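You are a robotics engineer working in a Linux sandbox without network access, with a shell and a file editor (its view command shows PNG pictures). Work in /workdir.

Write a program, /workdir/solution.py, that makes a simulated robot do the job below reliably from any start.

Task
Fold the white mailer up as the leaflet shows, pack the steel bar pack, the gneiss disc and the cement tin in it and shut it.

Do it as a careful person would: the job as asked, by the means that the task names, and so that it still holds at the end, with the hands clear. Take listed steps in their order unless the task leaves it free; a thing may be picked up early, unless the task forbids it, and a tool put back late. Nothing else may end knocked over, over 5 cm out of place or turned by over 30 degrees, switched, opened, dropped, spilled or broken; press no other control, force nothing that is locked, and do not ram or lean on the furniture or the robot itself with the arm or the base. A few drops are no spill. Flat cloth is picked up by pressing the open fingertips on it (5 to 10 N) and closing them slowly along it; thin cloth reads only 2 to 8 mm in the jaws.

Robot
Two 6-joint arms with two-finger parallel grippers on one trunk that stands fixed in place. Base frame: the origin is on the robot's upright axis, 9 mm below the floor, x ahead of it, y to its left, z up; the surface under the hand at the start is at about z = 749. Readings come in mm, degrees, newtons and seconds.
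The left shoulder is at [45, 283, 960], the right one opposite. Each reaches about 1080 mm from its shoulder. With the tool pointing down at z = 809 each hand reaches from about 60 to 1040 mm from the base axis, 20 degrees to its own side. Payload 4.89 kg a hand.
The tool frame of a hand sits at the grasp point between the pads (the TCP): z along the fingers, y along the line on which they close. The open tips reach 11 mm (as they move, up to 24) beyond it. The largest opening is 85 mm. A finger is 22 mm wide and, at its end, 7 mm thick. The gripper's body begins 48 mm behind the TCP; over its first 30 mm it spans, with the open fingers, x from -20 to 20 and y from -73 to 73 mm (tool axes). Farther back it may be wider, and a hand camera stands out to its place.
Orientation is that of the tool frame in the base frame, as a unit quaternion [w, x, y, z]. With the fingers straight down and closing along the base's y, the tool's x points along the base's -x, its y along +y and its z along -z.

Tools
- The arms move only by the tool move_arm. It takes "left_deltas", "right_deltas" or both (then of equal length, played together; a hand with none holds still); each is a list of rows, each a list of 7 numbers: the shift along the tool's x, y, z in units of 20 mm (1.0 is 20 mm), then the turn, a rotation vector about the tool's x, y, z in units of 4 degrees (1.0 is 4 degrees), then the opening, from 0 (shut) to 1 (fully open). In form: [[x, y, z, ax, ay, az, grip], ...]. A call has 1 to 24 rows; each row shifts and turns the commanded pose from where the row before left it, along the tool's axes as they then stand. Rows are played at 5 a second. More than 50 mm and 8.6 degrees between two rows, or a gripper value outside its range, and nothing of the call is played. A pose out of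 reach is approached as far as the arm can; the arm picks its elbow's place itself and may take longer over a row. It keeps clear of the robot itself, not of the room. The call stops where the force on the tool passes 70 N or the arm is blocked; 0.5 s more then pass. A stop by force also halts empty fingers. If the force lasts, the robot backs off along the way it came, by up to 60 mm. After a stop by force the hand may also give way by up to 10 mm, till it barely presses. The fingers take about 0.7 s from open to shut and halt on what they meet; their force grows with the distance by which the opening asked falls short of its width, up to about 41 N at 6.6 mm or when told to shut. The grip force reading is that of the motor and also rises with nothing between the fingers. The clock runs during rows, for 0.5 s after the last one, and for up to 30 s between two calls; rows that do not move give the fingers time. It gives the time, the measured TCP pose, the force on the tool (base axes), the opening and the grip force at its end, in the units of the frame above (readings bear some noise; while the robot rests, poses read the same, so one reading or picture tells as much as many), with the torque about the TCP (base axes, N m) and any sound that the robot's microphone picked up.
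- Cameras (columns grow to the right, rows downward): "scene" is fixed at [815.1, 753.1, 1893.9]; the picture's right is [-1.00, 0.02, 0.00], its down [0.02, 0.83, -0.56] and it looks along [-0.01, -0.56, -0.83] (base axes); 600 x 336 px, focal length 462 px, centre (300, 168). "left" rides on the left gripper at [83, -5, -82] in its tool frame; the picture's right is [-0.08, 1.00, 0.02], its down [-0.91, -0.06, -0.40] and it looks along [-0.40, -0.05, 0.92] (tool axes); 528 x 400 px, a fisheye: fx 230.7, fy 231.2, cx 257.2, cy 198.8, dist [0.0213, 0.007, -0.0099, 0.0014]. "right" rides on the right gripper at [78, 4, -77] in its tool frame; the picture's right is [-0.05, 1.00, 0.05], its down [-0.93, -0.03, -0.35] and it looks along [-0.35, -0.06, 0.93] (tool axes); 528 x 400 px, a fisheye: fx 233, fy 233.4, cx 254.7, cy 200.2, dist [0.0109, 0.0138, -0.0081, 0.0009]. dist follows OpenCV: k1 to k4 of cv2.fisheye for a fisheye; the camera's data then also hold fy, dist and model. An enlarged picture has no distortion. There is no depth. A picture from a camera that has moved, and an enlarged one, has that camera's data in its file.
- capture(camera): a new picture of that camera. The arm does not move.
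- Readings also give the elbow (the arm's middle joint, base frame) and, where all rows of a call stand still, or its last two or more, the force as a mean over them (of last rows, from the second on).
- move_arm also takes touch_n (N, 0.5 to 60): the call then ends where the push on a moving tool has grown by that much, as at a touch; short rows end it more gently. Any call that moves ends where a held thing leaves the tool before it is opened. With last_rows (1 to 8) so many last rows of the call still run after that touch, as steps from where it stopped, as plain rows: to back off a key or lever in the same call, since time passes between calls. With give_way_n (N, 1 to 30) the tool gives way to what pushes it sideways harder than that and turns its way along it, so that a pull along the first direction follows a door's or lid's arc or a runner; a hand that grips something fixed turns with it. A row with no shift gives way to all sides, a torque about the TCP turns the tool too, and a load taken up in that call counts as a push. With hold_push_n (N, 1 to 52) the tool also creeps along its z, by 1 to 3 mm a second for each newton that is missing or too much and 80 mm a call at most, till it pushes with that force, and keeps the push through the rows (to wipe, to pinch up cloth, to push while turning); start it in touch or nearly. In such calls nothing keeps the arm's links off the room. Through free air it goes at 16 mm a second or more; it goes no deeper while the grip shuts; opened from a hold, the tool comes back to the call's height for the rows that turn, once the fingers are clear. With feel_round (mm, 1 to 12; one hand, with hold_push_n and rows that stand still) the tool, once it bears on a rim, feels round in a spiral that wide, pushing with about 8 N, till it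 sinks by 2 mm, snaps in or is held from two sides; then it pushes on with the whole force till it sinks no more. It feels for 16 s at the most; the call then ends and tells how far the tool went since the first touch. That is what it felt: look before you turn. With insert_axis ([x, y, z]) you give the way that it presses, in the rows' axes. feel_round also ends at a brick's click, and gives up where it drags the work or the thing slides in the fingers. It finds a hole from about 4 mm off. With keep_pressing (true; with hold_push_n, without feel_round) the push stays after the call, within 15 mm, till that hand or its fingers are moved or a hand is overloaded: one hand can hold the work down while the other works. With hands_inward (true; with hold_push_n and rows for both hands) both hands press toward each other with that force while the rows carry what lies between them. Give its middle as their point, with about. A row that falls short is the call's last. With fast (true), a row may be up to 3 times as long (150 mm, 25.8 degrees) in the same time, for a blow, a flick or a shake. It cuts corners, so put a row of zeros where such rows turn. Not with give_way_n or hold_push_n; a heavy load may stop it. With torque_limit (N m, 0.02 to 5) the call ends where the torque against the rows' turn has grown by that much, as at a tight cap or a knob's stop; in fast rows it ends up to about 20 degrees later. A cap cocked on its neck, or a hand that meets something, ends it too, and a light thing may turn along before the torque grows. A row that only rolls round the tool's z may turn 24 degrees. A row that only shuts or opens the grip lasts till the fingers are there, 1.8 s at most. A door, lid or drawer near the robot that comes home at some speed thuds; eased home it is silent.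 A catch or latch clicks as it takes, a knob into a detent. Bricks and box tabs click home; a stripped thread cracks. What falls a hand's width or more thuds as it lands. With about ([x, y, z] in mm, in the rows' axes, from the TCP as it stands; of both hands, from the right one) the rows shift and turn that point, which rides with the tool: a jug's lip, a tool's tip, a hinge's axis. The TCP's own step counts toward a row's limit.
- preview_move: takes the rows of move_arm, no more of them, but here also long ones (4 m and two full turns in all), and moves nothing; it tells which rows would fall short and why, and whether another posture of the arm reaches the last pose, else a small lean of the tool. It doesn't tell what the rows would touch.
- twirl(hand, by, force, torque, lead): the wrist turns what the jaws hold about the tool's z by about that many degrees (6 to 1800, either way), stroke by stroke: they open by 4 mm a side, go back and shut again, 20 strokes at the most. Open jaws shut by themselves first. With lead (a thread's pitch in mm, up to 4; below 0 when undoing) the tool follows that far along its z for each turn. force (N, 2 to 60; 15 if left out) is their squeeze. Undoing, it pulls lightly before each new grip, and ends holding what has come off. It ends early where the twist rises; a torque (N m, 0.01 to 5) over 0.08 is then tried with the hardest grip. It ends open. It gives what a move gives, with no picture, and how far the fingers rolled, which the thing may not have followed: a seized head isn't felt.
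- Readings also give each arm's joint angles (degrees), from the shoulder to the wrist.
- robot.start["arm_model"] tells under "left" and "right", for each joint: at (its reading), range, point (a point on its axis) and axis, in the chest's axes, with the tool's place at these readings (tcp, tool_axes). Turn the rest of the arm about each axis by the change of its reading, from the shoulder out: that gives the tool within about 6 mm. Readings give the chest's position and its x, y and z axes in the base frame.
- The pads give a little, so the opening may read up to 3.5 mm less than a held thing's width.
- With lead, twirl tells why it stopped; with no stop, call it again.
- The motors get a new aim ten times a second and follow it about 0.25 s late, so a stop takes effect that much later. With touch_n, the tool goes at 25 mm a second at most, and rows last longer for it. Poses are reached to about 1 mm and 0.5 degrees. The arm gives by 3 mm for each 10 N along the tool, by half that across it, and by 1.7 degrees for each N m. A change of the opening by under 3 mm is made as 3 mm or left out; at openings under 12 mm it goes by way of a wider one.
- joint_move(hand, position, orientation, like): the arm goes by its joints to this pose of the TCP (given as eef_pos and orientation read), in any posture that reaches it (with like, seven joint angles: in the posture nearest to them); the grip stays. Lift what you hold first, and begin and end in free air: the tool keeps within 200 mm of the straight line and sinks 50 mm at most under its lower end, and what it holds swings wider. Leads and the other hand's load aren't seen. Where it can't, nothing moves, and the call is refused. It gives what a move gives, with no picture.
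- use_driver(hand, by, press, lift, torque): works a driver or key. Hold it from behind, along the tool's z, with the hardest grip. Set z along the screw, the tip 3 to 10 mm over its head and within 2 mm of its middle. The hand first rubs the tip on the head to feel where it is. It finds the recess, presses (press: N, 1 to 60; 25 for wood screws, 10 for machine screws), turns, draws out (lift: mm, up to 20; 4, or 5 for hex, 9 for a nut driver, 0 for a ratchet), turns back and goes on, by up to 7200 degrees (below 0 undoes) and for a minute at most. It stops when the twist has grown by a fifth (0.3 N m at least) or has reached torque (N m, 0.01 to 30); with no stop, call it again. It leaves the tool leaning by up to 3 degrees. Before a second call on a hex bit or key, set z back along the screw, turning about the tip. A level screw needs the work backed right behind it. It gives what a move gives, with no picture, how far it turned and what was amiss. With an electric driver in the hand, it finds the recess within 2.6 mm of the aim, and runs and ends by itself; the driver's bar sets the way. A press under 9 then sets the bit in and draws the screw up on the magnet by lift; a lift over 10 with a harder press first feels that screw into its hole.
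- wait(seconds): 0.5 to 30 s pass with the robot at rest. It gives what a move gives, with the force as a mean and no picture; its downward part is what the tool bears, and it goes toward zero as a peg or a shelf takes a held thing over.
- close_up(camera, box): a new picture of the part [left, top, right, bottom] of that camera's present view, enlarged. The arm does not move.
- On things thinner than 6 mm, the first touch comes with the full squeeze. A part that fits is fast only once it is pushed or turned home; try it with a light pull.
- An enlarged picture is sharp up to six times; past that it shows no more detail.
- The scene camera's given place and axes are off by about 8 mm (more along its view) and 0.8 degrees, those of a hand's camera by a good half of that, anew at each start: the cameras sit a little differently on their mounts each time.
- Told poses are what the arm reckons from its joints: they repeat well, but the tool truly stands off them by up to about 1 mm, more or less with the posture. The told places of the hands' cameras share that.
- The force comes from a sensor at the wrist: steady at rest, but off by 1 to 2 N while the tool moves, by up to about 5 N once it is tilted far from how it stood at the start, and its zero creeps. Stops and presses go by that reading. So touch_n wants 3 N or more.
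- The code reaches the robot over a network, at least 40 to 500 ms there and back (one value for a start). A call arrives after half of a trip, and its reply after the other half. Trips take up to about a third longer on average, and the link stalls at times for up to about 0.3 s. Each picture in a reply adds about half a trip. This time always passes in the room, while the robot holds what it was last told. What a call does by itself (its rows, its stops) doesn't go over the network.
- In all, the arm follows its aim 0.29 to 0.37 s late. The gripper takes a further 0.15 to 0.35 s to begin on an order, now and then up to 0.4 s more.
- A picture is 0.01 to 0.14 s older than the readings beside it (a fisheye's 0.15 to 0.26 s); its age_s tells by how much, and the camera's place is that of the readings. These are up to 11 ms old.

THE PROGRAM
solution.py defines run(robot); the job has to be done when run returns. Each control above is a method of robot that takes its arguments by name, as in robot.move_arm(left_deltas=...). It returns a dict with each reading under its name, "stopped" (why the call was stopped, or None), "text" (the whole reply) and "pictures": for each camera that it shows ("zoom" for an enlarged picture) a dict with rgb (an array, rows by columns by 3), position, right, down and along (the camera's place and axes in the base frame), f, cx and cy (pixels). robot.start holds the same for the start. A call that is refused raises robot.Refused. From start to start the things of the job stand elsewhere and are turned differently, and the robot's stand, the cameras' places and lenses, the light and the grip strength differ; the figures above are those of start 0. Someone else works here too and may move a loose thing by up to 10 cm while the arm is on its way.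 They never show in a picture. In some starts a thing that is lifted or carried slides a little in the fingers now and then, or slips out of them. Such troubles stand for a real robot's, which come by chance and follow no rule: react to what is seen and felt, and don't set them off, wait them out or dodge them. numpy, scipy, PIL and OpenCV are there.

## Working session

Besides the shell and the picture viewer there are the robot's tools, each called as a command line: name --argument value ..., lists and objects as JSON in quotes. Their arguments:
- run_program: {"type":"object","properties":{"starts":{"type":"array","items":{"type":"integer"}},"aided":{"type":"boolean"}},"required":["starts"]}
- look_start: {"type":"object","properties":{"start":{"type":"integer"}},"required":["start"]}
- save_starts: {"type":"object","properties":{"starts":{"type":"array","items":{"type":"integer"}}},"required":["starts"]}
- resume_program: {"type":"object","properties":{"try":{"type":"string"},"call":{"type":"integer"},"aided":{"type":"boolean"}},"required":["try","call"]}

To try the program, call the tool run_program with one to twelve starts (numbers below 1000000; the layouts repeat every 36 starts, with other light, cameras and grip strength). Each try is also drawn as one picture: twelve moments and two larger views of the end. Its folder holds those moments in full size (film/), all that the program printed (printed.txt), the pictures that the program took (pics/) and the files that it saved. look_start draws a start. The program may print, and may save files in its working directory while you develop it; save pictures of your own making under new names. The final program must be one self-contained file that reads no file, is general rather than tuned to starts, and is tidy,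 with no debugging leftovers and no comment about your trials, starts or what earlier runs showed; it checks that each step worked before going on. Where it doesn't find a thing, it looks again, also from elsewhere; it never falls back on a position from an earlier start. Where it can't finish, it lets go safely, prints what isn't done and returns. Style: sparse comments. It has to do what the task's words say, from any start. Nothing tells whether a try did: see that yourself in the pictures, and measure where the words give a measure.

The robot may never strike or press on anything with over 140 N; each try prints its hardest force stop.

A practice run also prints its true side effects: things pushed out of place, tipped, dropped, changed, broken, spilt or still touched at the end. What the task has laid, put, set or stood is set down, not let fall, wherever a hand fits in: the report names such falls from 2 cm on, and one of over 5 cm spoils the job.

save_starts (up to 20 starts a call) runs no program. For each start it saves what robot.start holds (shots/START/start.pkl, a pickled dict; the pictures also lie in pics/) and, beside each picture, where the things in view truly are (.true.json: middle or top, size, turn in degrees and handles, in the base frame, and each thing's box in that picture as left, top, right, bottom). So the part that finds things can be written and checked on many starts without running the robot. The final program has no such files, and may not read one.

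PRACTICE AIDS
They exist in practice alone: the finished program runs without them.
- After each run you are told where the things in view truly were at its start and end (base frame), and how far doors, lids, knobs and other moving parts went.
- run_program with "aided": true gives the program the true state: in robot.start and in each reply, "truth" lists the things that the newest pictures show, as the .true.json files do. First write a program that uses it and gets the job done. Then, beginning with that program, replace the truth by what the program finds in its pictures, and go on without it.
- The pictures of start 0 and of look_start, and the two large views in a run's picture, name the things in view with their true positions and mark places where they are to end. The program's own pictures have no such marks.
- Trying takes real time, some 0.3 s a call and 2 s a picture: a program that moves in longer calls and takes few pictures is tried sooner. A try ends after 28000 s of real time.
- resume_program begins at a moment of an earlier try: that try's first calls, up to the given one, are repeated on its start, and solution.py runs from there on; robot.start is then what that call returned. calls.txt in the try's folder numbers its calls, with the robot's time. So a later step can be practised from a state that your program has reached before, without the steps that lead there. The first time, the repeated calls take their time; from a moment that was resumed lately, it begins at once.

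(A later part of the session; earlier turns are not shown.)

```bash
cd /workdir && wc -l src/*.py && cat build.sh
```

```text
   125 src/10_geom.py
   191 src/20_arms.py
   175 src/30_eyes.py
   183 src/32_table.py
   123 src/34_shape.py
    69 src/38_slide.py
   135 src/39_poses.py
   238 src/40_job.py
   140 src/45_carry.py
   170 src/50_fold.py
    89 src/60_pack.py
    94 src/70_lid.py
   103 src/80_run.py
    67 src/clr.py
    90 src/dev.py
    32 src/e1.py
    15 src/exp.py
    15 src/exp_full.py
    15 src/fit_test.py
    64 src/lib0.py
   111 src/mock.py
     7 src/mock_fold.py
     9 src/mock_plan.py
    46 src/off.py
     1 src/state.py
  2307 total
#!/bin/bash
cd /workdir; cat src/[1-9]*.py > final.py; if [ "$1" = final ]; then cp final.py solution.py; else cat final.py src/dev.py src/state.py src/exp.py > solution.py; fi; python3 -m py_compile solution.py
```

```bash
cd /workdir && cat src/10_geom.py src/20_arms.py
```

```text
"""Folds the white mailer as its leaflet shows, packs three things in it and shuts it.

Lengths are in mm, angles in degrees. The box frame lies on the table under the middle of
the mailer's floor: x to its right, y toward the lid, z up. A side is +1 (right) or -1 (left).
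"""
import contextlib
import itertools
import re
from functools import partial

import cv2
import numpy as np
from scipy import ndimage
from scipy.optimize import least_squares
from scipy.spatial.transform import Rotation

X, Y, Z = np.eye(3)
HAND = {1: "right", -1: "left"}


class Failed(Exception):
    """A step did not work."""


def vec(*values):
    return np.array(values, float)


def unit(v):
    v = np.asarray(v, float)
    return v / np.linalg.norm(v, axis=-1, keepdims=True)


def sin(degrees):
    return np.sin(np.radians(degrees))


def cos(degrees):
    return np.cos(np.radians(degrees))


def bearing(v):
    return np.degrees(np.arctan2(v[..., 1], v[..., 0]))


def wrap(degrees):
    return (degrees + 180) % 360 - 180


def turn(axis, degrees):
    return Rotation.from_rotvec(np.asarray(axis) * np.radians(degrees)).as_matrix()


def frame(origin, axes=np.eye(3)):
    T = np.eye(4)
    T[:3, :3], T[:3, 3] = axes, origin
    return T


def flat_frame(x, y, z, yaw):
    return frame((x, y, z), turn(Z, yaw))


def apply(T, points):
    return np.asarray(points, float) @ T[:3, :3].T + T[:3, 3]


def lifted(points, z):
    points = np.asarray(points, float)
    return np.concatenate([points, np.full(points.shape[:-1] + (1,), float(z))], -1)


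# ---------------------------------------------------------------- the mailer's die cut

CARD = 3.0
HALF_DEPTH = 61.5
EAR_X, SIDE_X, TOP_X, INNER_X, END_X = 100.0, 103.3, 166.2, 173.1, 233.0
LID_Y, FLAP_Y, END_Y, WING_X = 124.5, 244.0, 301.0, 91.7
HEIGHT = 64.5
BLANK_MIDDLE = vec(0, 60, 0)


def die_cut():
    """Each panel's parent, a point of its crease, the crease's axis and its flat outline."""
    def both(half):
        return half + [(-x, y) for x, y in half[::-1]]

    d = HALF_DEPTH
    panels = {
        "floor": (None, (0, 0), X, both([(SIDE_X, -d), (SIDE_X, d)])),
        "front": ("floor", (0, -d), -X, both([(0.1, -113.7), (5.3, -115.1), (9.1, -119), (10.5, -124.2),
                                              (EAR_X, -124.2), (EAR_X, -d)])),
        "back": ("floor", (0, d), X, both([(EAR_X, d), (EAR_X, LID_Y)])),
        "lid": ("back", (0, LID_Y), X, both([(WING_X, LID_Y), (WING_X, FLAP_Y)])),
        "flap": ("lid", (0, FLAP_Y), X, both([(86.5, FLAP_Y), (86.5, 279), (83.6, 290), (75.5, 298), (64.5, END_Y)])),
    }
    ear = [(EAR_X, 64.6), (152.3, 64.6), (156.3, 68.5), (156.3, 106), (131.6, 120), (EAR_X, 122.2)]
    wing = [(WING_X, 128), (100, 129), (120, 143), (133, 159), (144.8, 179), (144.8, 220), (WING_X, 238.5)]
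    for s in HAND:
        for name, parent, x, outline in (
                ("front ear", "front", EAR_X, [(x, -y) for x, y in ear[::-1]]),
                ("back ear", "back", EAR_X, ear),
                ("wing", "lid", WING_X, wing),
                ("outer", "floor", SIDE_X, [(SIDE_X, -63), (TOP_X, -63), (TOP_X, 63), (SIDE_X, 63)]),
                ("top", ("outer", s), TOP_X, [(TOP_X, -59), (INNER_X, -58.7), (INNER_X, 58.7), (TOP_X, 59)]),
                ("inner", ("top", s), INNER_X, [(INNER_X, -58.7), (END_X, -55.5), (END_X, 55.5), (INNER_X, 58.7)])):
            panels[name, s] = (parent, (s * x, 0), -s * Y, [(s * u, v) for u, v in outline[::s]])
    return panels


PANELS = die_cut()


def panel_frames(angles):
    """What takes each flat panel to its place in the box frame, at these crease angles."""
    frames = {None: np.eye(4)}
    for name, (parent, crease, axis, _) in PANELS.items():
        R, pivot = turn(axis, angles.get(name, 0.0)), vec(*crease, CARD / 2)
        frames[name] = frames[parent] @ frame(pivot - R @ pivot, R)
    return frames


def outside(name, angles, u, v):
    """Where the point (u, v) of a flat panel's underside is at these crease angles."""
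    return apply(panel_frames(angles)[name], (u, v, 0))


# ---------------------------------------------------------------- the arms

FULL_OPENING = 85.0
PAD = 7.0
SINKING_SPEED = 55
PLATE_X = 175.0
SHOULDER = vec(60, 420, 960)


def tip_length(opening):
    """How far the fingertips reach beyond the TCP."""
    return np.sqrt(57.5 ** 2 - (opening / 2 - 5.5) ** 2) - 33.2


def hand_axes(lean=(0, 0), camera=-90):
    """Tool axes with the wrist leaning by so many degrees toward +x and +y, the camera at that bearing."""
    down = np.array([[1, 0, 0], [0, -1, 0], [0, 0, -1.0]])
    return turn(vec(-lean[1], lean[0], 0), 1) @ turn(Z, camera) @ down


def hand_pose(tip, lean=(0, 0), camera=-90, opening=0.0, corner=(0, 0)):
    """The TCP's pose that puts the fingertips' middle, or a point that far from it in tool x and y, at tip."""
    R = hand_axes(lean, camera)
    return frame(vec(*tip) - R @ vec(*corner, tip_length(opening)), R)


def mirrored(side, pose):
    """A pose of the right hand in the box frame, or its mirror image for the left hand."""
    return np.diag([side, 1, 1, 1]) @ pose @ np.diag([1, side, 1, 1])


def lean_and_roll(T):
    """A hand's lean, and how far its camera is turned from facing the robot."""
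    up = -T[:3, 2]
    lean = np.degrees(np.arccos(np.clip(up[2], -1, 1))) * up[:2] / (np.hypot(*up[:2]) + 1e-9)
    return vec(*lean, wrap(bearing(turn(vec(-lean[1], lean[0], 0), -1) @ T[:3, 0]) - 180))


def wrist_posture(side, T):
    """Mirrored to a left arm and seen from its shoulder: the wrist's centre, the way its link points and the arm's heading."""
    z = T[..., :3, 2] * (1, -side, 1)
    wrist = T[..., :3, 3] * (1, -side, 1) - 242.1 * z - SHOULDER
    span = np.maximum(np.hypot(wrist[..., 0], wrist[..., 1]), 134.0)
    heading = bearing(wrist) + np.degrees(np.arcsin(133.9 / span))
    out = np.stack([cos(heading), sin(heading), 0 * heading], -1)
    return wrist, unit(np.cross(z, np.cross(Z, out))), out


def wrist_balls(side, T):
    """The centres and radii of balls that enclose the wrist and the forearm's end."""
    wrist, link, out = wrist_posture(side, T)
    across = np.cross(Z, out)
    end = wrist - 100 * link + 127 * across
    centres = ([wrist - way * link for way in (0, 60, 120)] + [end + way * across for way in (-65, 0, 40)]
               + [end + way * (0.3 * Z - out) for way in (70, 140, 210)])
    return (np.stack(centres, -2) + SHOULDER) * (1, -side, 1), vec(45, 45, 45, 50, 60, 45, 48, 48, 48)


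def joint_room(side, T):
    """About how many degrees the arm keeps from its joint limits, singular postures, mounting plate and other shoulder."""
    wrist, link, out = wrist_posture(side, T)
    z, x = T[..., :3, 2] * (1, -side, 1), T[..., :3, 0] * (1, -side, 1)
    across, end = np.cross(Z, out), wrist - 100 * link
    r, h = (end * out).sum(-1), end[..., 2]
    elbow = np.degrees(np.arccos(np.clip((r * r + h * h - 425 ** 2 - 392.3 ** 2) / (2 * 425 * 392.3), -1, 1)))
    shoulder = np.degrees(np.arctan2(r, h) - np.arctan2(392.3 * sin(elbow), 425 + 392.3 * cos(elbow)))
    pitch = shoulder + elbow + np.degrees(np.arctan2(link[..., 2], (link * out).sum(-1)))
    swing = np.degrees(np.arccos(np.abs((z * across).sum(-1))))
    roll = np.degrees(np.arccos(np.clip(-(x * link).sum(-1), -1, 1)))
    plate = np.linalg.norm(np.maximum((end - 20 * link)[..., ::2] - (115, -163), 0), axis=-1) - 45
    other = np.linalg.norm(wrist[..., :2] + (0, 840), axis=-1) - 283 - 0.45 * np.minimum(wrist[..., 2], 100)
    return np.minimum.reduce([elbow - 15, 160 - elbow, 112 - shoulder, 273 - pitch, swing - 10, 175 - roll, plate / 2, other / 3])


def leanings(side, tip, camera=180):
    """Poses with the shut fingers at a point, leaning more and more toward the shoulder."""
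    toward = unit(vec(60, -420 * side) - tip[:2])
    return (hand_pose(tip, lean * toward, camera) for lean in range(0, 37, 3))


def first_in_reach(side, poses):
    return next((pose for pose in poses if joint_room(side, pose) > 8), None)


class Arms:
    """Turns paths of poses in the base frame into move_arm calls."""

    def __init__(self, robot):
        self.robot, self.reading = robot, robot.start
        self.aim = {s: self.pose(s) for s in HAND}
        self.opening = {s: min(self.width(s), FULL_OPENING) for s in HAND}
        self.heard, self.carrier, self.pressing = "", None, None
        self.low = 850.0

    def pose(self, side):
        w, x, y, z = self.reading[HAND[side] + "_orientation"]
        return frame(self.reading[HAND[side] + "_eef_pos"], Rotation.from_quat([x, y, z, w]).as_matrix())

    def width(self, side):
        return self.reading[HAND[side] + "_grip_width"]

    def force(self, side):
        return vec(*self.reading[HAND[side] + "_wrist_force"])

    def tip(self, side):
        return apply(self.pose(side), (0, 0, tip_length(self.width(side))))

    def shifted(self, side, shift):
        return frame(shift) @ self.aim[side]

    def note(self, reading):
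        self.reading = reading
        self.heard += " ".join(line for line in reading["text"].splitlines() if "sound" in line or "heard" in line)

    def wait(self, seconds):
        self.note(self.robot.wait(seconds=seconds))

    def rows(self, paths, speed):
        """Evenly timed poses along the paths, one list for each hand."""
        count = max(map(len, paths.values()))
        keys = {}
        for s, path in paths.items():
            poses = [self.aim[s], *path] + [path[-1]] * (count - len(path))
            keys[s] = np.array([[*T[:3, 3], *lean_and_roll(T)] for T in poses])
        costs = []
        for key in keys.values():
            step = np.diff(key, axis=0)
            costs += [np.linalg.norm(step[:, :3], axis=1) * 5 / speed, (np.linalg.norm(step[:, 3:5], axis=1) + abs(step[:, 5])) / 8,
                      -step[:, 2] * (key[1:, 2] < self.low) * 5 / SINKING_SPEED]
        clock = np.r_[0, np.cumsum(np.max(costs, axis=0) + 1e-6)]
        ticks = np.linspace(0, clock[-1], int(np.ceil(clock[-1])) + 1)[1:]
        spaced = {s: np.array([np.interp(ticks, clock, column) for column in k.T]).T for s, k in keys.items()}
        return {s: [frame(k[:3], hand_axes(k[3:5], k[5] + 180)) for k in rows] for s, rows in spaced.items()}

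    def move(self, paths, speed=200, opening=None, rest=0, **options):
        """Follows a path with each hand given. Returns whether a touch ended the move."""
        poses = {s: path + path[-1:] * rest for s, path in self.rows(paths, speed).items()}
        if opening is not None:
            self.opening.update({s: opening for s in paths})
        done = 0
        while done < len(next(iter(poses.values()))):
            deltas = {HAND[s] + "_deltas": [self.row_to(s, T) for T in path[done:done + 24]] for s, path in poses.items()}
            self.note(self.robot.move_arm(**deltas, **options))
            stopped = self.reading["stopped"] or "out of reach" * ("out of reach" in self.reading["text"])
            if stopped or "hold_push_n" in options:
                self.aim.update({s: self.pose(s) for s in (HAND if self.reading["stopped"] else paths)})
            if not stopped:
                done += 24
            elif "as was asked" in stopped:
                return True
            elif "left the tool" not in stopped:
                raise Failed("a move was " + stopped)
            elif self.carrier:
                raise Failed("a thing slipped from the fingers")
            else:
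                done += int(re.search(r"\d+|$", stopped).group() or 1)
        return False

    def come_to_rest(self):
        """In free air: lets the hands settle, and corrects any drift of the aims from the robot's own."""
        self.wait(0.5)
        for s in HAND:
            if np.linalg.norm((self.aim[s] - self.pose(s))[:3, 3]) > 1.8:
                self.aim[s] = frame(self.pose(s)[:3, 3], self.aim[s][:3, :3])

    def row_to(self, side, T):
        step, self.aim[side] = np.linalg.inv(self.aim[side]) @ T, T
        spin = Rotation.from_matrix(step[:3, :3]).as_rotvec(degrees=True)
        return np.r_[step[:3, 3] / 20, spin / 4, self.opening[side] / FULL_OPENING].tolist()

    def grip(self, side, opening):
        self.move({side: [self.aim[side]]}, opening=opening)
        return self.width(side)

    def press(self, side, newtons):
        """Presses straight down, and goes on doing so until this hand is moved again."""
        down = self.aim[side][:3, :3].T @ -Z
        self.pressing = side
        for _ in range(3):
            self.move({side: [self.aim[side]]}, rest=4, hold_push_n=newtons, keep_pressing=True, insert_axis=down.tolist())
            if self.force(side)[2] > 0.7 * newtons:
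                return
        raise Failed("a hand could not hold the mailer down")

    def let_up(self, side):
        """Ends a press, which has left the commanded pose deeper than the hand."""
        self.pressing = None
        self.move({side: [self.shifted(side, 28 * Z)]})
        self.aim[side] = self.pose(side)
```

```bash
cd /workdir && cat src/30_eyes.py src/32_table.py
```

```text
# ---------------------------------------------------------------- seeing

def brightness(rgb):
    return np.log(rgb.mean(-1) + 8)


def tint(rgb, red, green, blue):
    return np.log(rgb + 8) @ np.float32([red, green, blue])


def greenness(rgb):
    return tint(rgb, -0.7, 1, -0.3)


def blurred(image, sigma):
    """A Gaussian blur that passes over unseen (NaN) cells."""
    seen = np.isfinite(image)
    total, weight = (cv2.GaussianBlur(np.float32(a), (0, 0), sigma) for a in (np.where(seen, image, 0), seen))
    return np.where(seen, total / np.maximum(weight, 1e-6), np.nan)


def grid(T, xs, ys, step):
    """Points in the xy plane of a frame: rows go along y, columns along x."""
    x, y = np.meshgrid(np.arange(*xs, step), np.arange(*ys, step))
    return apply(T, np.stack([x, y, 0 * x], -1))


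def finger_shapes(opening):
    """Points that enclose each finger's pad and links, in the tool frame."""
    half, tip = opening / 2, tip_length(opening)
    pad = [(11, half, tip), (11, half + 10, tip), (11, half, tip - 45), (11, half + 13, tip - 45)]
    links = [(18, half, tip - 40), (18, half + 28, tip - 48), (20, 62, -63), (20, 0, -48), (35, 50, -80), (35, 0, -80)]
    return [np.concatenate([np.multiply(part, (x, y, 1)) for x in (-1, 0, 1)]) for part in (pad, links) for y in (-1, 1)]


class View:
    """A hand camera's picture. Its mount holds how far the camera truly sits off its told place."""

    def __init__(self, picture, side, mount, hand, opening):
        self.lens, self.side, self.mount = picture, side, mount
        self.told = frame(picture["position"], np.column_stack([picture[k] for k in ("right", "down", "along")]))
        self.rgb = np.float32(picture["rgb"])
        hidden = np.ones(self.rgb.shape[:2], np.uint8)
        cv2.circle(hidden, (round(picture["cx"]), round(picture["cy"])), round(1.08 * picture["f"]), 0, -1)
        for part in finger_shapes(opening):
            hull = cv2.convexHull(np.int32(self.pixels(apply(hand, part))))
            cv2.fillConvexPoly(hidden, hull, 1)
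            cv2.polylines(hidden, [hull], True, 1, 16)
        self.rgb[hidden > 0] = np.nan

    def pose(self, mount=None):
        mount = self.mount if mount is None else mount
        return self.told @ frame(mount[:3], turn(mount[3:], 1))

    def pixels(self, points, mount=None):
        lens = self.lens
        x, y, z = np.moveaxis(apply(np.linalg.inv(self.pose(mount)), points), -1, 0)
        r = np.hypot(x, y) + 1e-9
        angle = np.minimum(np.arctan2(r, z), 1.5)
        scale = angle * np.polyval([*lens["dist"][::-1], 1], angle ** 2) / r
        return np.stack([lens["cx"] + lens["f"] * x * scale, lens["cy"] + lens["fy"] * y * scale], -1)

    def cast(self, points, height):
        """Where the lines of sight through the points are at that height."""
        eye = self.pose()[:3, 3]
        return eye + (points - eye) * (height - eye[2]) / (points[..., 2:] - eye[2])

    def colours(self, points):
        """The colours at a two-dimensional array of points; NaN where they are not seen."""
        at = np.float32(self.pixels(points))
        return cv2.remap(self.rgb, at[..., 0], at[..., 1], cv2.INTER_LINEAR, borderValue=(np.nan,) * 3)


def free_edges(spacing=7.0):
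    """For each panel, points on the flat blank's outline and the outward normals there."""
    outlines = {name: np.float32(panel[3]) for name, panel in PANELS.items()}

    def clear(point):
        return all(cv2.pointPolygonTest(o, tuple(map(float, point)), True) < -5 for o in outlines.values())
    edges = {}
    for name, outline in outlines.items():
        samples = []
        for a, b in zip(outline, np.roll(outline, -1, 0)):
            count = int(round(np.linalg.norm(b - a) / spacing))
            normal = unit([b[1] - a[1], a[0] - b[0]])
            samples += [(*p, CARD, *normal, 0) for p in a + np.outer((np.arange(count) + 0.5) / max(count, 1), b - a)
                        if clear(p + 6 * normal) and not (abs(p[0]) > END_X - 0.1 and 16 < abs(p[1]) < 48)]
        edges[name] = np.reshape(samples, (-1, 2, 3))
    return edges


EDGES = free_edges()


def outline_of(names):
    return np.concatenate([EDGES[name] for name in names])


def search_outline(views, outline, around, reach, yaws, step=5.0):
    """The frame within reach of another, turned by one of the yaws, where a bright outline fits best."""
    half = int(np.ceil(np.abs(outline[:, 0, :2]).max() * 1.1 / step))
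    size = (int(reach / step) + half) * step
    cells = grid(around, (-size, size + 1), (-size, size + 1), step)
    field = 0
    for view in views:
        slope = np.stack(np.gradient(blurred(brightness(view.colours(cells)), 1.2))[::-1], -1)
        field = field - np.nan_to_num(slope / (np.linalg.norm(slope, axis=-1, keepdims=True) + 0.02))
    fits = []
    for yaw in yaws:
        points, normals = np.moveaxis(outline @ turn(Z, yaw).T, 1, 0)
        template = np.zeros((2 * half + 1, 2 * half + 1, 2), np.float32)
        column, row = np.clip(np.round(points[:, :2] / step).astype(int) + half, 0, 2 * half).T
        np.add.at(template, (row, column), normals[:, :2])
        _, score, _, at = cv2.minMaxLoc(cv2.matchTemplate(np.float32(field), template, cv2.TM_CCORR))
        fits.append((score, *((vec(*at) + half) * step - size), 0, yaw))
    return around @ flat_frame(*max(fits)[1:])


class Sighting:
    """Where a view shows the edges that an outline, laid in a frame, leads one to expect."""

    def __init__(self, view, T, outline, reach, feature=brightness, least=0.08):
        points, normals = apply(T, outline[:, 0]), outline[:, 1] @ T[:3, :3].T
        at = view.pixels(points)
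        along = unit(view.pixels(points + np.cross(Z, normals)) - at + 1e-9)
        across = along[:, ::-1] * (1, -1)
        scale = ((view.pixels(points + normals) - at) * across).sum(-1)
        across *= np.sign(scale)[:, None]
        offsets = np.arange(-24, 24.1, 0.25)
        lines = np.float32(at[:, None] + offsets[:, None] * across[:, None])
        rgb = cv2.remap(view.rgb, lines[..., 0], lines[..., 1], cv2.INTER_LINEAR, borderValue=(np.nan,) * 3)
        level = np.exp(feature(rgb))
        drop = np.nan_to_num(-ndimage.gaussian_filter1d(level, 4, order=1, truncate=3))
        drop[abs(offsets) > np.maximum(reach * abs(scale), 2)[:, None]] = 0
        rows, best = np.arange(len(at)), np.clip(drop.argmax(1), 1, len(offsets) - 2)
        self.visible = np.isfinite(level[:, abs(offsets) < 5]).all(1)
        found = (15 * drop[rows, best] > least * level[rows, best]) & (drop[rows, best - 1] > 0) & (drop[rows, best + 1] > 0)
        found &= self.visible
        self.view, self.points, self.pixels, self.across = view, outline[found, 0], lines[rows, best][found], across[found]

    def misses(self, T, mount=None):
        return ((self.view.pixels(apply(T, self.points), mount) - self.pixels) * self.across).sum(-1)


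def settle(views, T, outline, reaches=(12, 5, 3), **edge):
    """Slides and turns a frame till its outline lies on the edges seen. Also gives the share that agrees."""
    for reach in reaches:
        seen = [Sighting(view, T, outline, reach, **edge) for view in views]

        def misses(p):
            return np.concatenate([s.misses(T @ flat_frame(p[0], p[1], 0, p[2])) for s in seen] + [p / 20])
        fit = least_squares(misses, np.zeros(3), loss="cauchy", f_scale=0.3 + reach / 8)
        T = T @ flat_frame(*fit.x[:2], 0, fit.x[2])
    return T, (abs(fit.fun[:-3]) < 2).sum() / max(sum(s.visible.sum() for s in seen), len(outline) / 2)


def calibrate(views, T, height_spread):
    """Fits the flat blank's frame and both cameras' mounts to all the views of it."""
    mounts = {view.side: view.mount for view in views}
    outline, height = outline_of(PANELS), T[2, 3]
    for reach in (20, 10, 5, 3):
        seen = [Sighting(view, T, outline, reach) for view in views]

        def misses(p):
            trial = dict(zip(mounts, p[4:].reshape(-1, 6)))
            pixels = np.concatenate([s.misses(T @ flat_frame(*p[:4]), trial[s.view.side]) for s in seen])
            return np.r_[pixels / (1 + (pixels / (0.3 + reach / 8)) ** 2) ** 0.35, (T[2, 3] + p[2] - height) / height_spread,
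                         (p[4:].reshape(-1, 6) / (4, 4, 4, 0.4, 0.4, 0.4)).ravel()]
        p = least_squares(misses, np.concatenate([np.zeros(4), *mounts.values()]), max_nfev=15).x
        T = T @ flat_frame(*p[:4])
        for mount, value in zip(mounts.values(), p[4:].reshape(-1, 6)):
            mount[:] = value
    return T


def flat_blank_distances():
    """Distances from the flat blank, on a grid of 1 mm with the box frame's origin in its middle."""
    outside_blank = np.ones((1001, 1001), np.uint8)
    for panel in PANELS.values():
        cv2.fillPoly(outside_blank, [np.int32(np.round(panel[3])) + 500], 0)
    return cv2.distanceTransform(outside_blank, cv2.DIST_L2, 5)


BLANK_DISTANCES = flat_blank_distances()


def off_blank(blank, points):
    at = np.clip(np.round(apply(np.linalg.inv(blank), points)).astype(int) + 500, 0, 1000)
    return BLANK_DISTANCES[at[..., 1], at[..., 0]]


def seen_mean(layers):
    """The mean over those views that see a cell; 0 where none does."""
    return np.nansum(layers, 0) / np.maximum(np.isfinite(layers).sum(0), 1)


class Table:
    """Its frame lies at the right end of the near edge, with x along that edge and y away from the robot."""

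    STEP = 5.0

    def __init__(self, views, blank):
        centre = apply(blank, BLANK_MIDDLE)
        cells = grid(frame(centre), (-950, 950), (-950, 950), self.STEP)
        beside = np.where(off_blank(blank, cells) > 8, 1, np.nan)
        slopes = []
        for view in views:
            slope = np.stack(np.gradient(blurred(greenness(view.colours(cells)) * beside, 1.5))[::-1], -1)
            slopes.append(slope / (np.linalg.norm(slope, axis=-1, keepdims=True) + 0.01))
        offsets, field = (cells - centre)[..., :2].reshape(-1, 2), seen_mean(slopes).reshape(-1, 2)
        strong = np.linalg.norm(field, axis=1) > 0.25
        offsets, field = offsets[strong], field[strong]

        def border(inward, farthest):
            normal = vec(cos(inward), sin(inward))
            votes = np.histogram(-offsets @ normal, np.arange(30, farthest, self.STEP), weights=(field @ normal) ** 3)[0]
            votes = ndimage.gaussian_filter1d(votes, 1.5)
            return votes.max(), 30 + self.STEP * (votes.argmax() + 0.5), inward
        _, depth, inward = max(border(a, 500) for a in np.arange(-70, 30, 0.5))
        right, left = (border(inward + a, 900)[1] for a in (90, -90))
        self.frame, self.length = flat_frame(*centre, inward - 90) @ frame((right, -depth, 0)), right + left
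        self.cells = grid(self.frame, (-self.length, 0), (0, 900), self.STEP)
        self.room = self.room_from_obstacles(views, blank)

    def room_from_obstacles(self, views, blank):
        """Each cell's distance from the leaflet and from whatever else is large and is not the table's top."""
        beside = off_blank(blank, self.cells) > 12
        bare = []
        for view in views:
            rgb = view.colours(self.cells)
            green, light = blurred(greenness(rgb), 2), blurred(brightness(rgb), 2)
            sample = beside & np.isfinite(green) & (np.arange(len(green)) * self.STEP < 450)[:, None]
            if sample.sum() > 500:
                plain = (green > np.median(green[sample]) - 0.04) & (light < np.median(light[sample]) + 0.35)
                bare.append(np.where(np.isfinite(green), plain, np.nan))
        taken = ndimage.binary_opening(beside & (seen_mean(bare) < 0.3), np.ones((21, 21)))
        return ndimage.distance_transform_edt(~taken) * self.STEP

    def local(self, points):
        return apply(np.linalg.inv(self.frame), points)

    def refine_edge(self, views, blank):
        u = self.local(blank[:3, 3])[0] + np.arange(-420, 420, 7.0)
        edge = np.array([[(x, 0, 0), -Y] for x in u[u < -20]])
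        edge = edge[off_blank(blank, apply(self.frame, edge[:, 0])) > 14]
        above = [view for view in views if self.local(view.told[:3, 3])[1] > 0]
        found, agreed = settle(above, self.frame, edge, (25, 10, 5), feature=greenness, least=0.02)
        log("   edge agreed", round(agreed, 2))
        if agreed > 0.5:
            self.frame = found @ frame(-self.local(found[:3, 3])[0] * X)


# ---------------------------------------------------------------- the things to pack

PACK, DISC, TIN = "steel bar pack", "gneiss disc", "cement tin"
TINTS = {PACK: (-1, 0, 1), TIN: (1, -1, 0), DISC: (0.7, -1, 0.3)}
LEAST_CONTRAST = {PACK: 0.12, TIN: 0.15, DISC: 0.02}
THING_HEIGHT = 18.0


class Thing:
    """Its frame lies under its middle, with x along its longer side."""

    def __init__(self, name, place, length, width):
        self.name, self.place, self.length, self.width = name, place, length, width

    @property
    def middle(self):
        return self.place[:3, 3]

    def span(self, camera):
        return self.length if camera % 180 == 90 else self.width

    def grasp(self, camera, lean):
        """The hand's pose in the thing's frame, leaning toward its camera about the line on which it closes."""
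        toward = vec(cos(camera), sin(camera))
        height = 2.5 + 11 * abs(sin(lean))
        return hand_pose((*(height - 10) * sin(lean) * toward, height), lean * toward, camera, self.span(camera))


def likeness(name, view, cells, blank):
    """How much of the thing's colour the cells show. The grey disc is not sought on the card or the other things."""
    rgb = view.colours(cells)
    level = tint(rgb, *TINTS[name])
    if name == DISC:
        for other in (PACK, TIN):
            colour = tint(rgb, *TINTS[other])
            vivid = colour > np.nanmedian(np.r_[colour.ravel(), 0]) + 0.4
            if vivid.any():
                level[ndimage.distance_transform_edt(~vivid) * np.linalg.norm(cells[0, 1] - cells[0, 0]) < 14] = np.nan
        if blank is not None:
            level[off_blank(blank, view.cast(cells, blank[2, 3])) < 7] = np.nan
    return level


def spot_thing(name, views, cells, others, blank=None):
    """The cells, clear of the other things, around which the thing's colour stands out; the best first."""
    step = np.linalg.norm(cells[0, 1] - cells[0, 0])
    radius, label = int((60 if name == PACK else 48) / step), int(13 / step) * 2 + 1
    ring = cv2.circle(np.zeros((2 * radius + 1,) * 2, np.uint8), (radius, radius), radius, 1)
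    total, weights = 0, 0.3
    for view in views:
        level = blurred(likeness(name, view, cells + THING_HEIGHT / 2 * Z, blank), 3 / step)
        seen = cv2.GaussianBlur(np.float32(np.isfinite(level)), (0, 0), 14 / step) > 0.7
        filled = cv2.morphologyEx(np.nan_to_num(level, nan=-9), cv2.MORPH_CLOSE, np.ones((label, label))) + 0 * level
        around = cv2.dilate(np.float32(np.where(seen, np.nan_to_num(blurred(filled, 6 / step), nan=-9), -9)), ring)
        score = np.where(seen & (around > -9), blurred(filled, 12 / step) - around, np.nan)
        weight = np.isfinite(score) * (500 / np.linalg.norm(cells - view.told[:3, 3], axis=-1)) ** 3
        total, weights = total + np.nan_to_num(score) * weight, weights + weight
    score = total / weights
    for other in others:
        score[np.linalg.norm(cells - other.middle, axis=-1) < 42] = 0
    peaks = (score > LEAST_CONTRAST[name]) & (score == ndimage.maximum_filter(score, 2 * radius))
    log("   spot", name, np.sort(score[peaks])[::-1][:3].round(2).tolist())
    return cells[peaks][np.argsort(-score[peaks])][:3]


def measure_thing(name, view, middle, blank=None):
    """Fits the thing's shape to its silhouette near a point. Gives None unless it fits."""
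    cells = grid(frame(middle + THING_HEIGHT / 2 * Z), (-66, 67), (-66, 67), 1.5)
    level = blurred(likeness(name, view, cells, blank), 1)
    radii = np.linalg.norm((cells - middle)[..., :2], axis=-1)
    seen = np.isfinite(level)
    if seen[radii < 28].mean() < 0.75 or not seen[radii > 48].any():
        return None
    low, high = np.median(level[seen & (radii > 48)]), np.percentile(level[seen & (radii < 24)], 70)
    cover = np.clip((level[seen] - low) / max(high - low, 0.02) * 2 - 0.5, 0, 1)
    layers = np.array([view.cast(cells[seen], middle[2] + z) - middle for z in np.linspace(0, THING_HEIGHT, 4)])[..., :2]

    def silhouette(p):
        x, y, yaw, length, width = p
        offsets = (layers - (x, y)) @ turn(Z, yaw)[:2, :2]
        if name == PACK:
            return (abs(offsets) - (length / 2, width / 2)).max(-1).min(0)
        return np.linalg.norm(offsets, axis=-1).min(0) - width / 2

    usual = vec(70, 45) if name == PACK else vec(53, 53)
    near = (cells - middle)[seen][(cover > 0.5) & (radii[seen] < 48), :2]
    p = np.r_[0, 0, bearing(np.linalg.eigh(near.T @ near)[1][:, 1]), usual]
    for softness in (3, 1):
        p = least_squares(lambda q: np.r_[0.5 - 0.5 * np.tanh(silhouette(q) / softness) - cover, (q[3:] - usual) * softness ** 2 / 4],
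                          p, max_nfev=20).x
    distance = silhouette(p)
    inner, outer = cover[(distance > -6) & (distance < -1.5)], cover[(distance > 2) & (distance < 7)]
    if not (inner.size and outer.size) or inner.mean() - outer.mean() < 0.45 or abs(p[3:] / usual - 1).max() > 0.25:
        return None
    return Thing(name, flat_frame(*(middle + vec(*p[:2], 0)), p[2] * (name == PACK)), p[3 if name == PACK else 4], p[4])


def find_thing(name, views, cells, others, blank=None):
    for middle in spot_thing(name, views, cells, others, blank):
        for view in sorted(views, key=lambda v: np.linalg.norm(v.told[:3, 3] - middle)):
            thing = measure_thing(name, view, middle, blank)
            if thing:
                return thing
    return None
```

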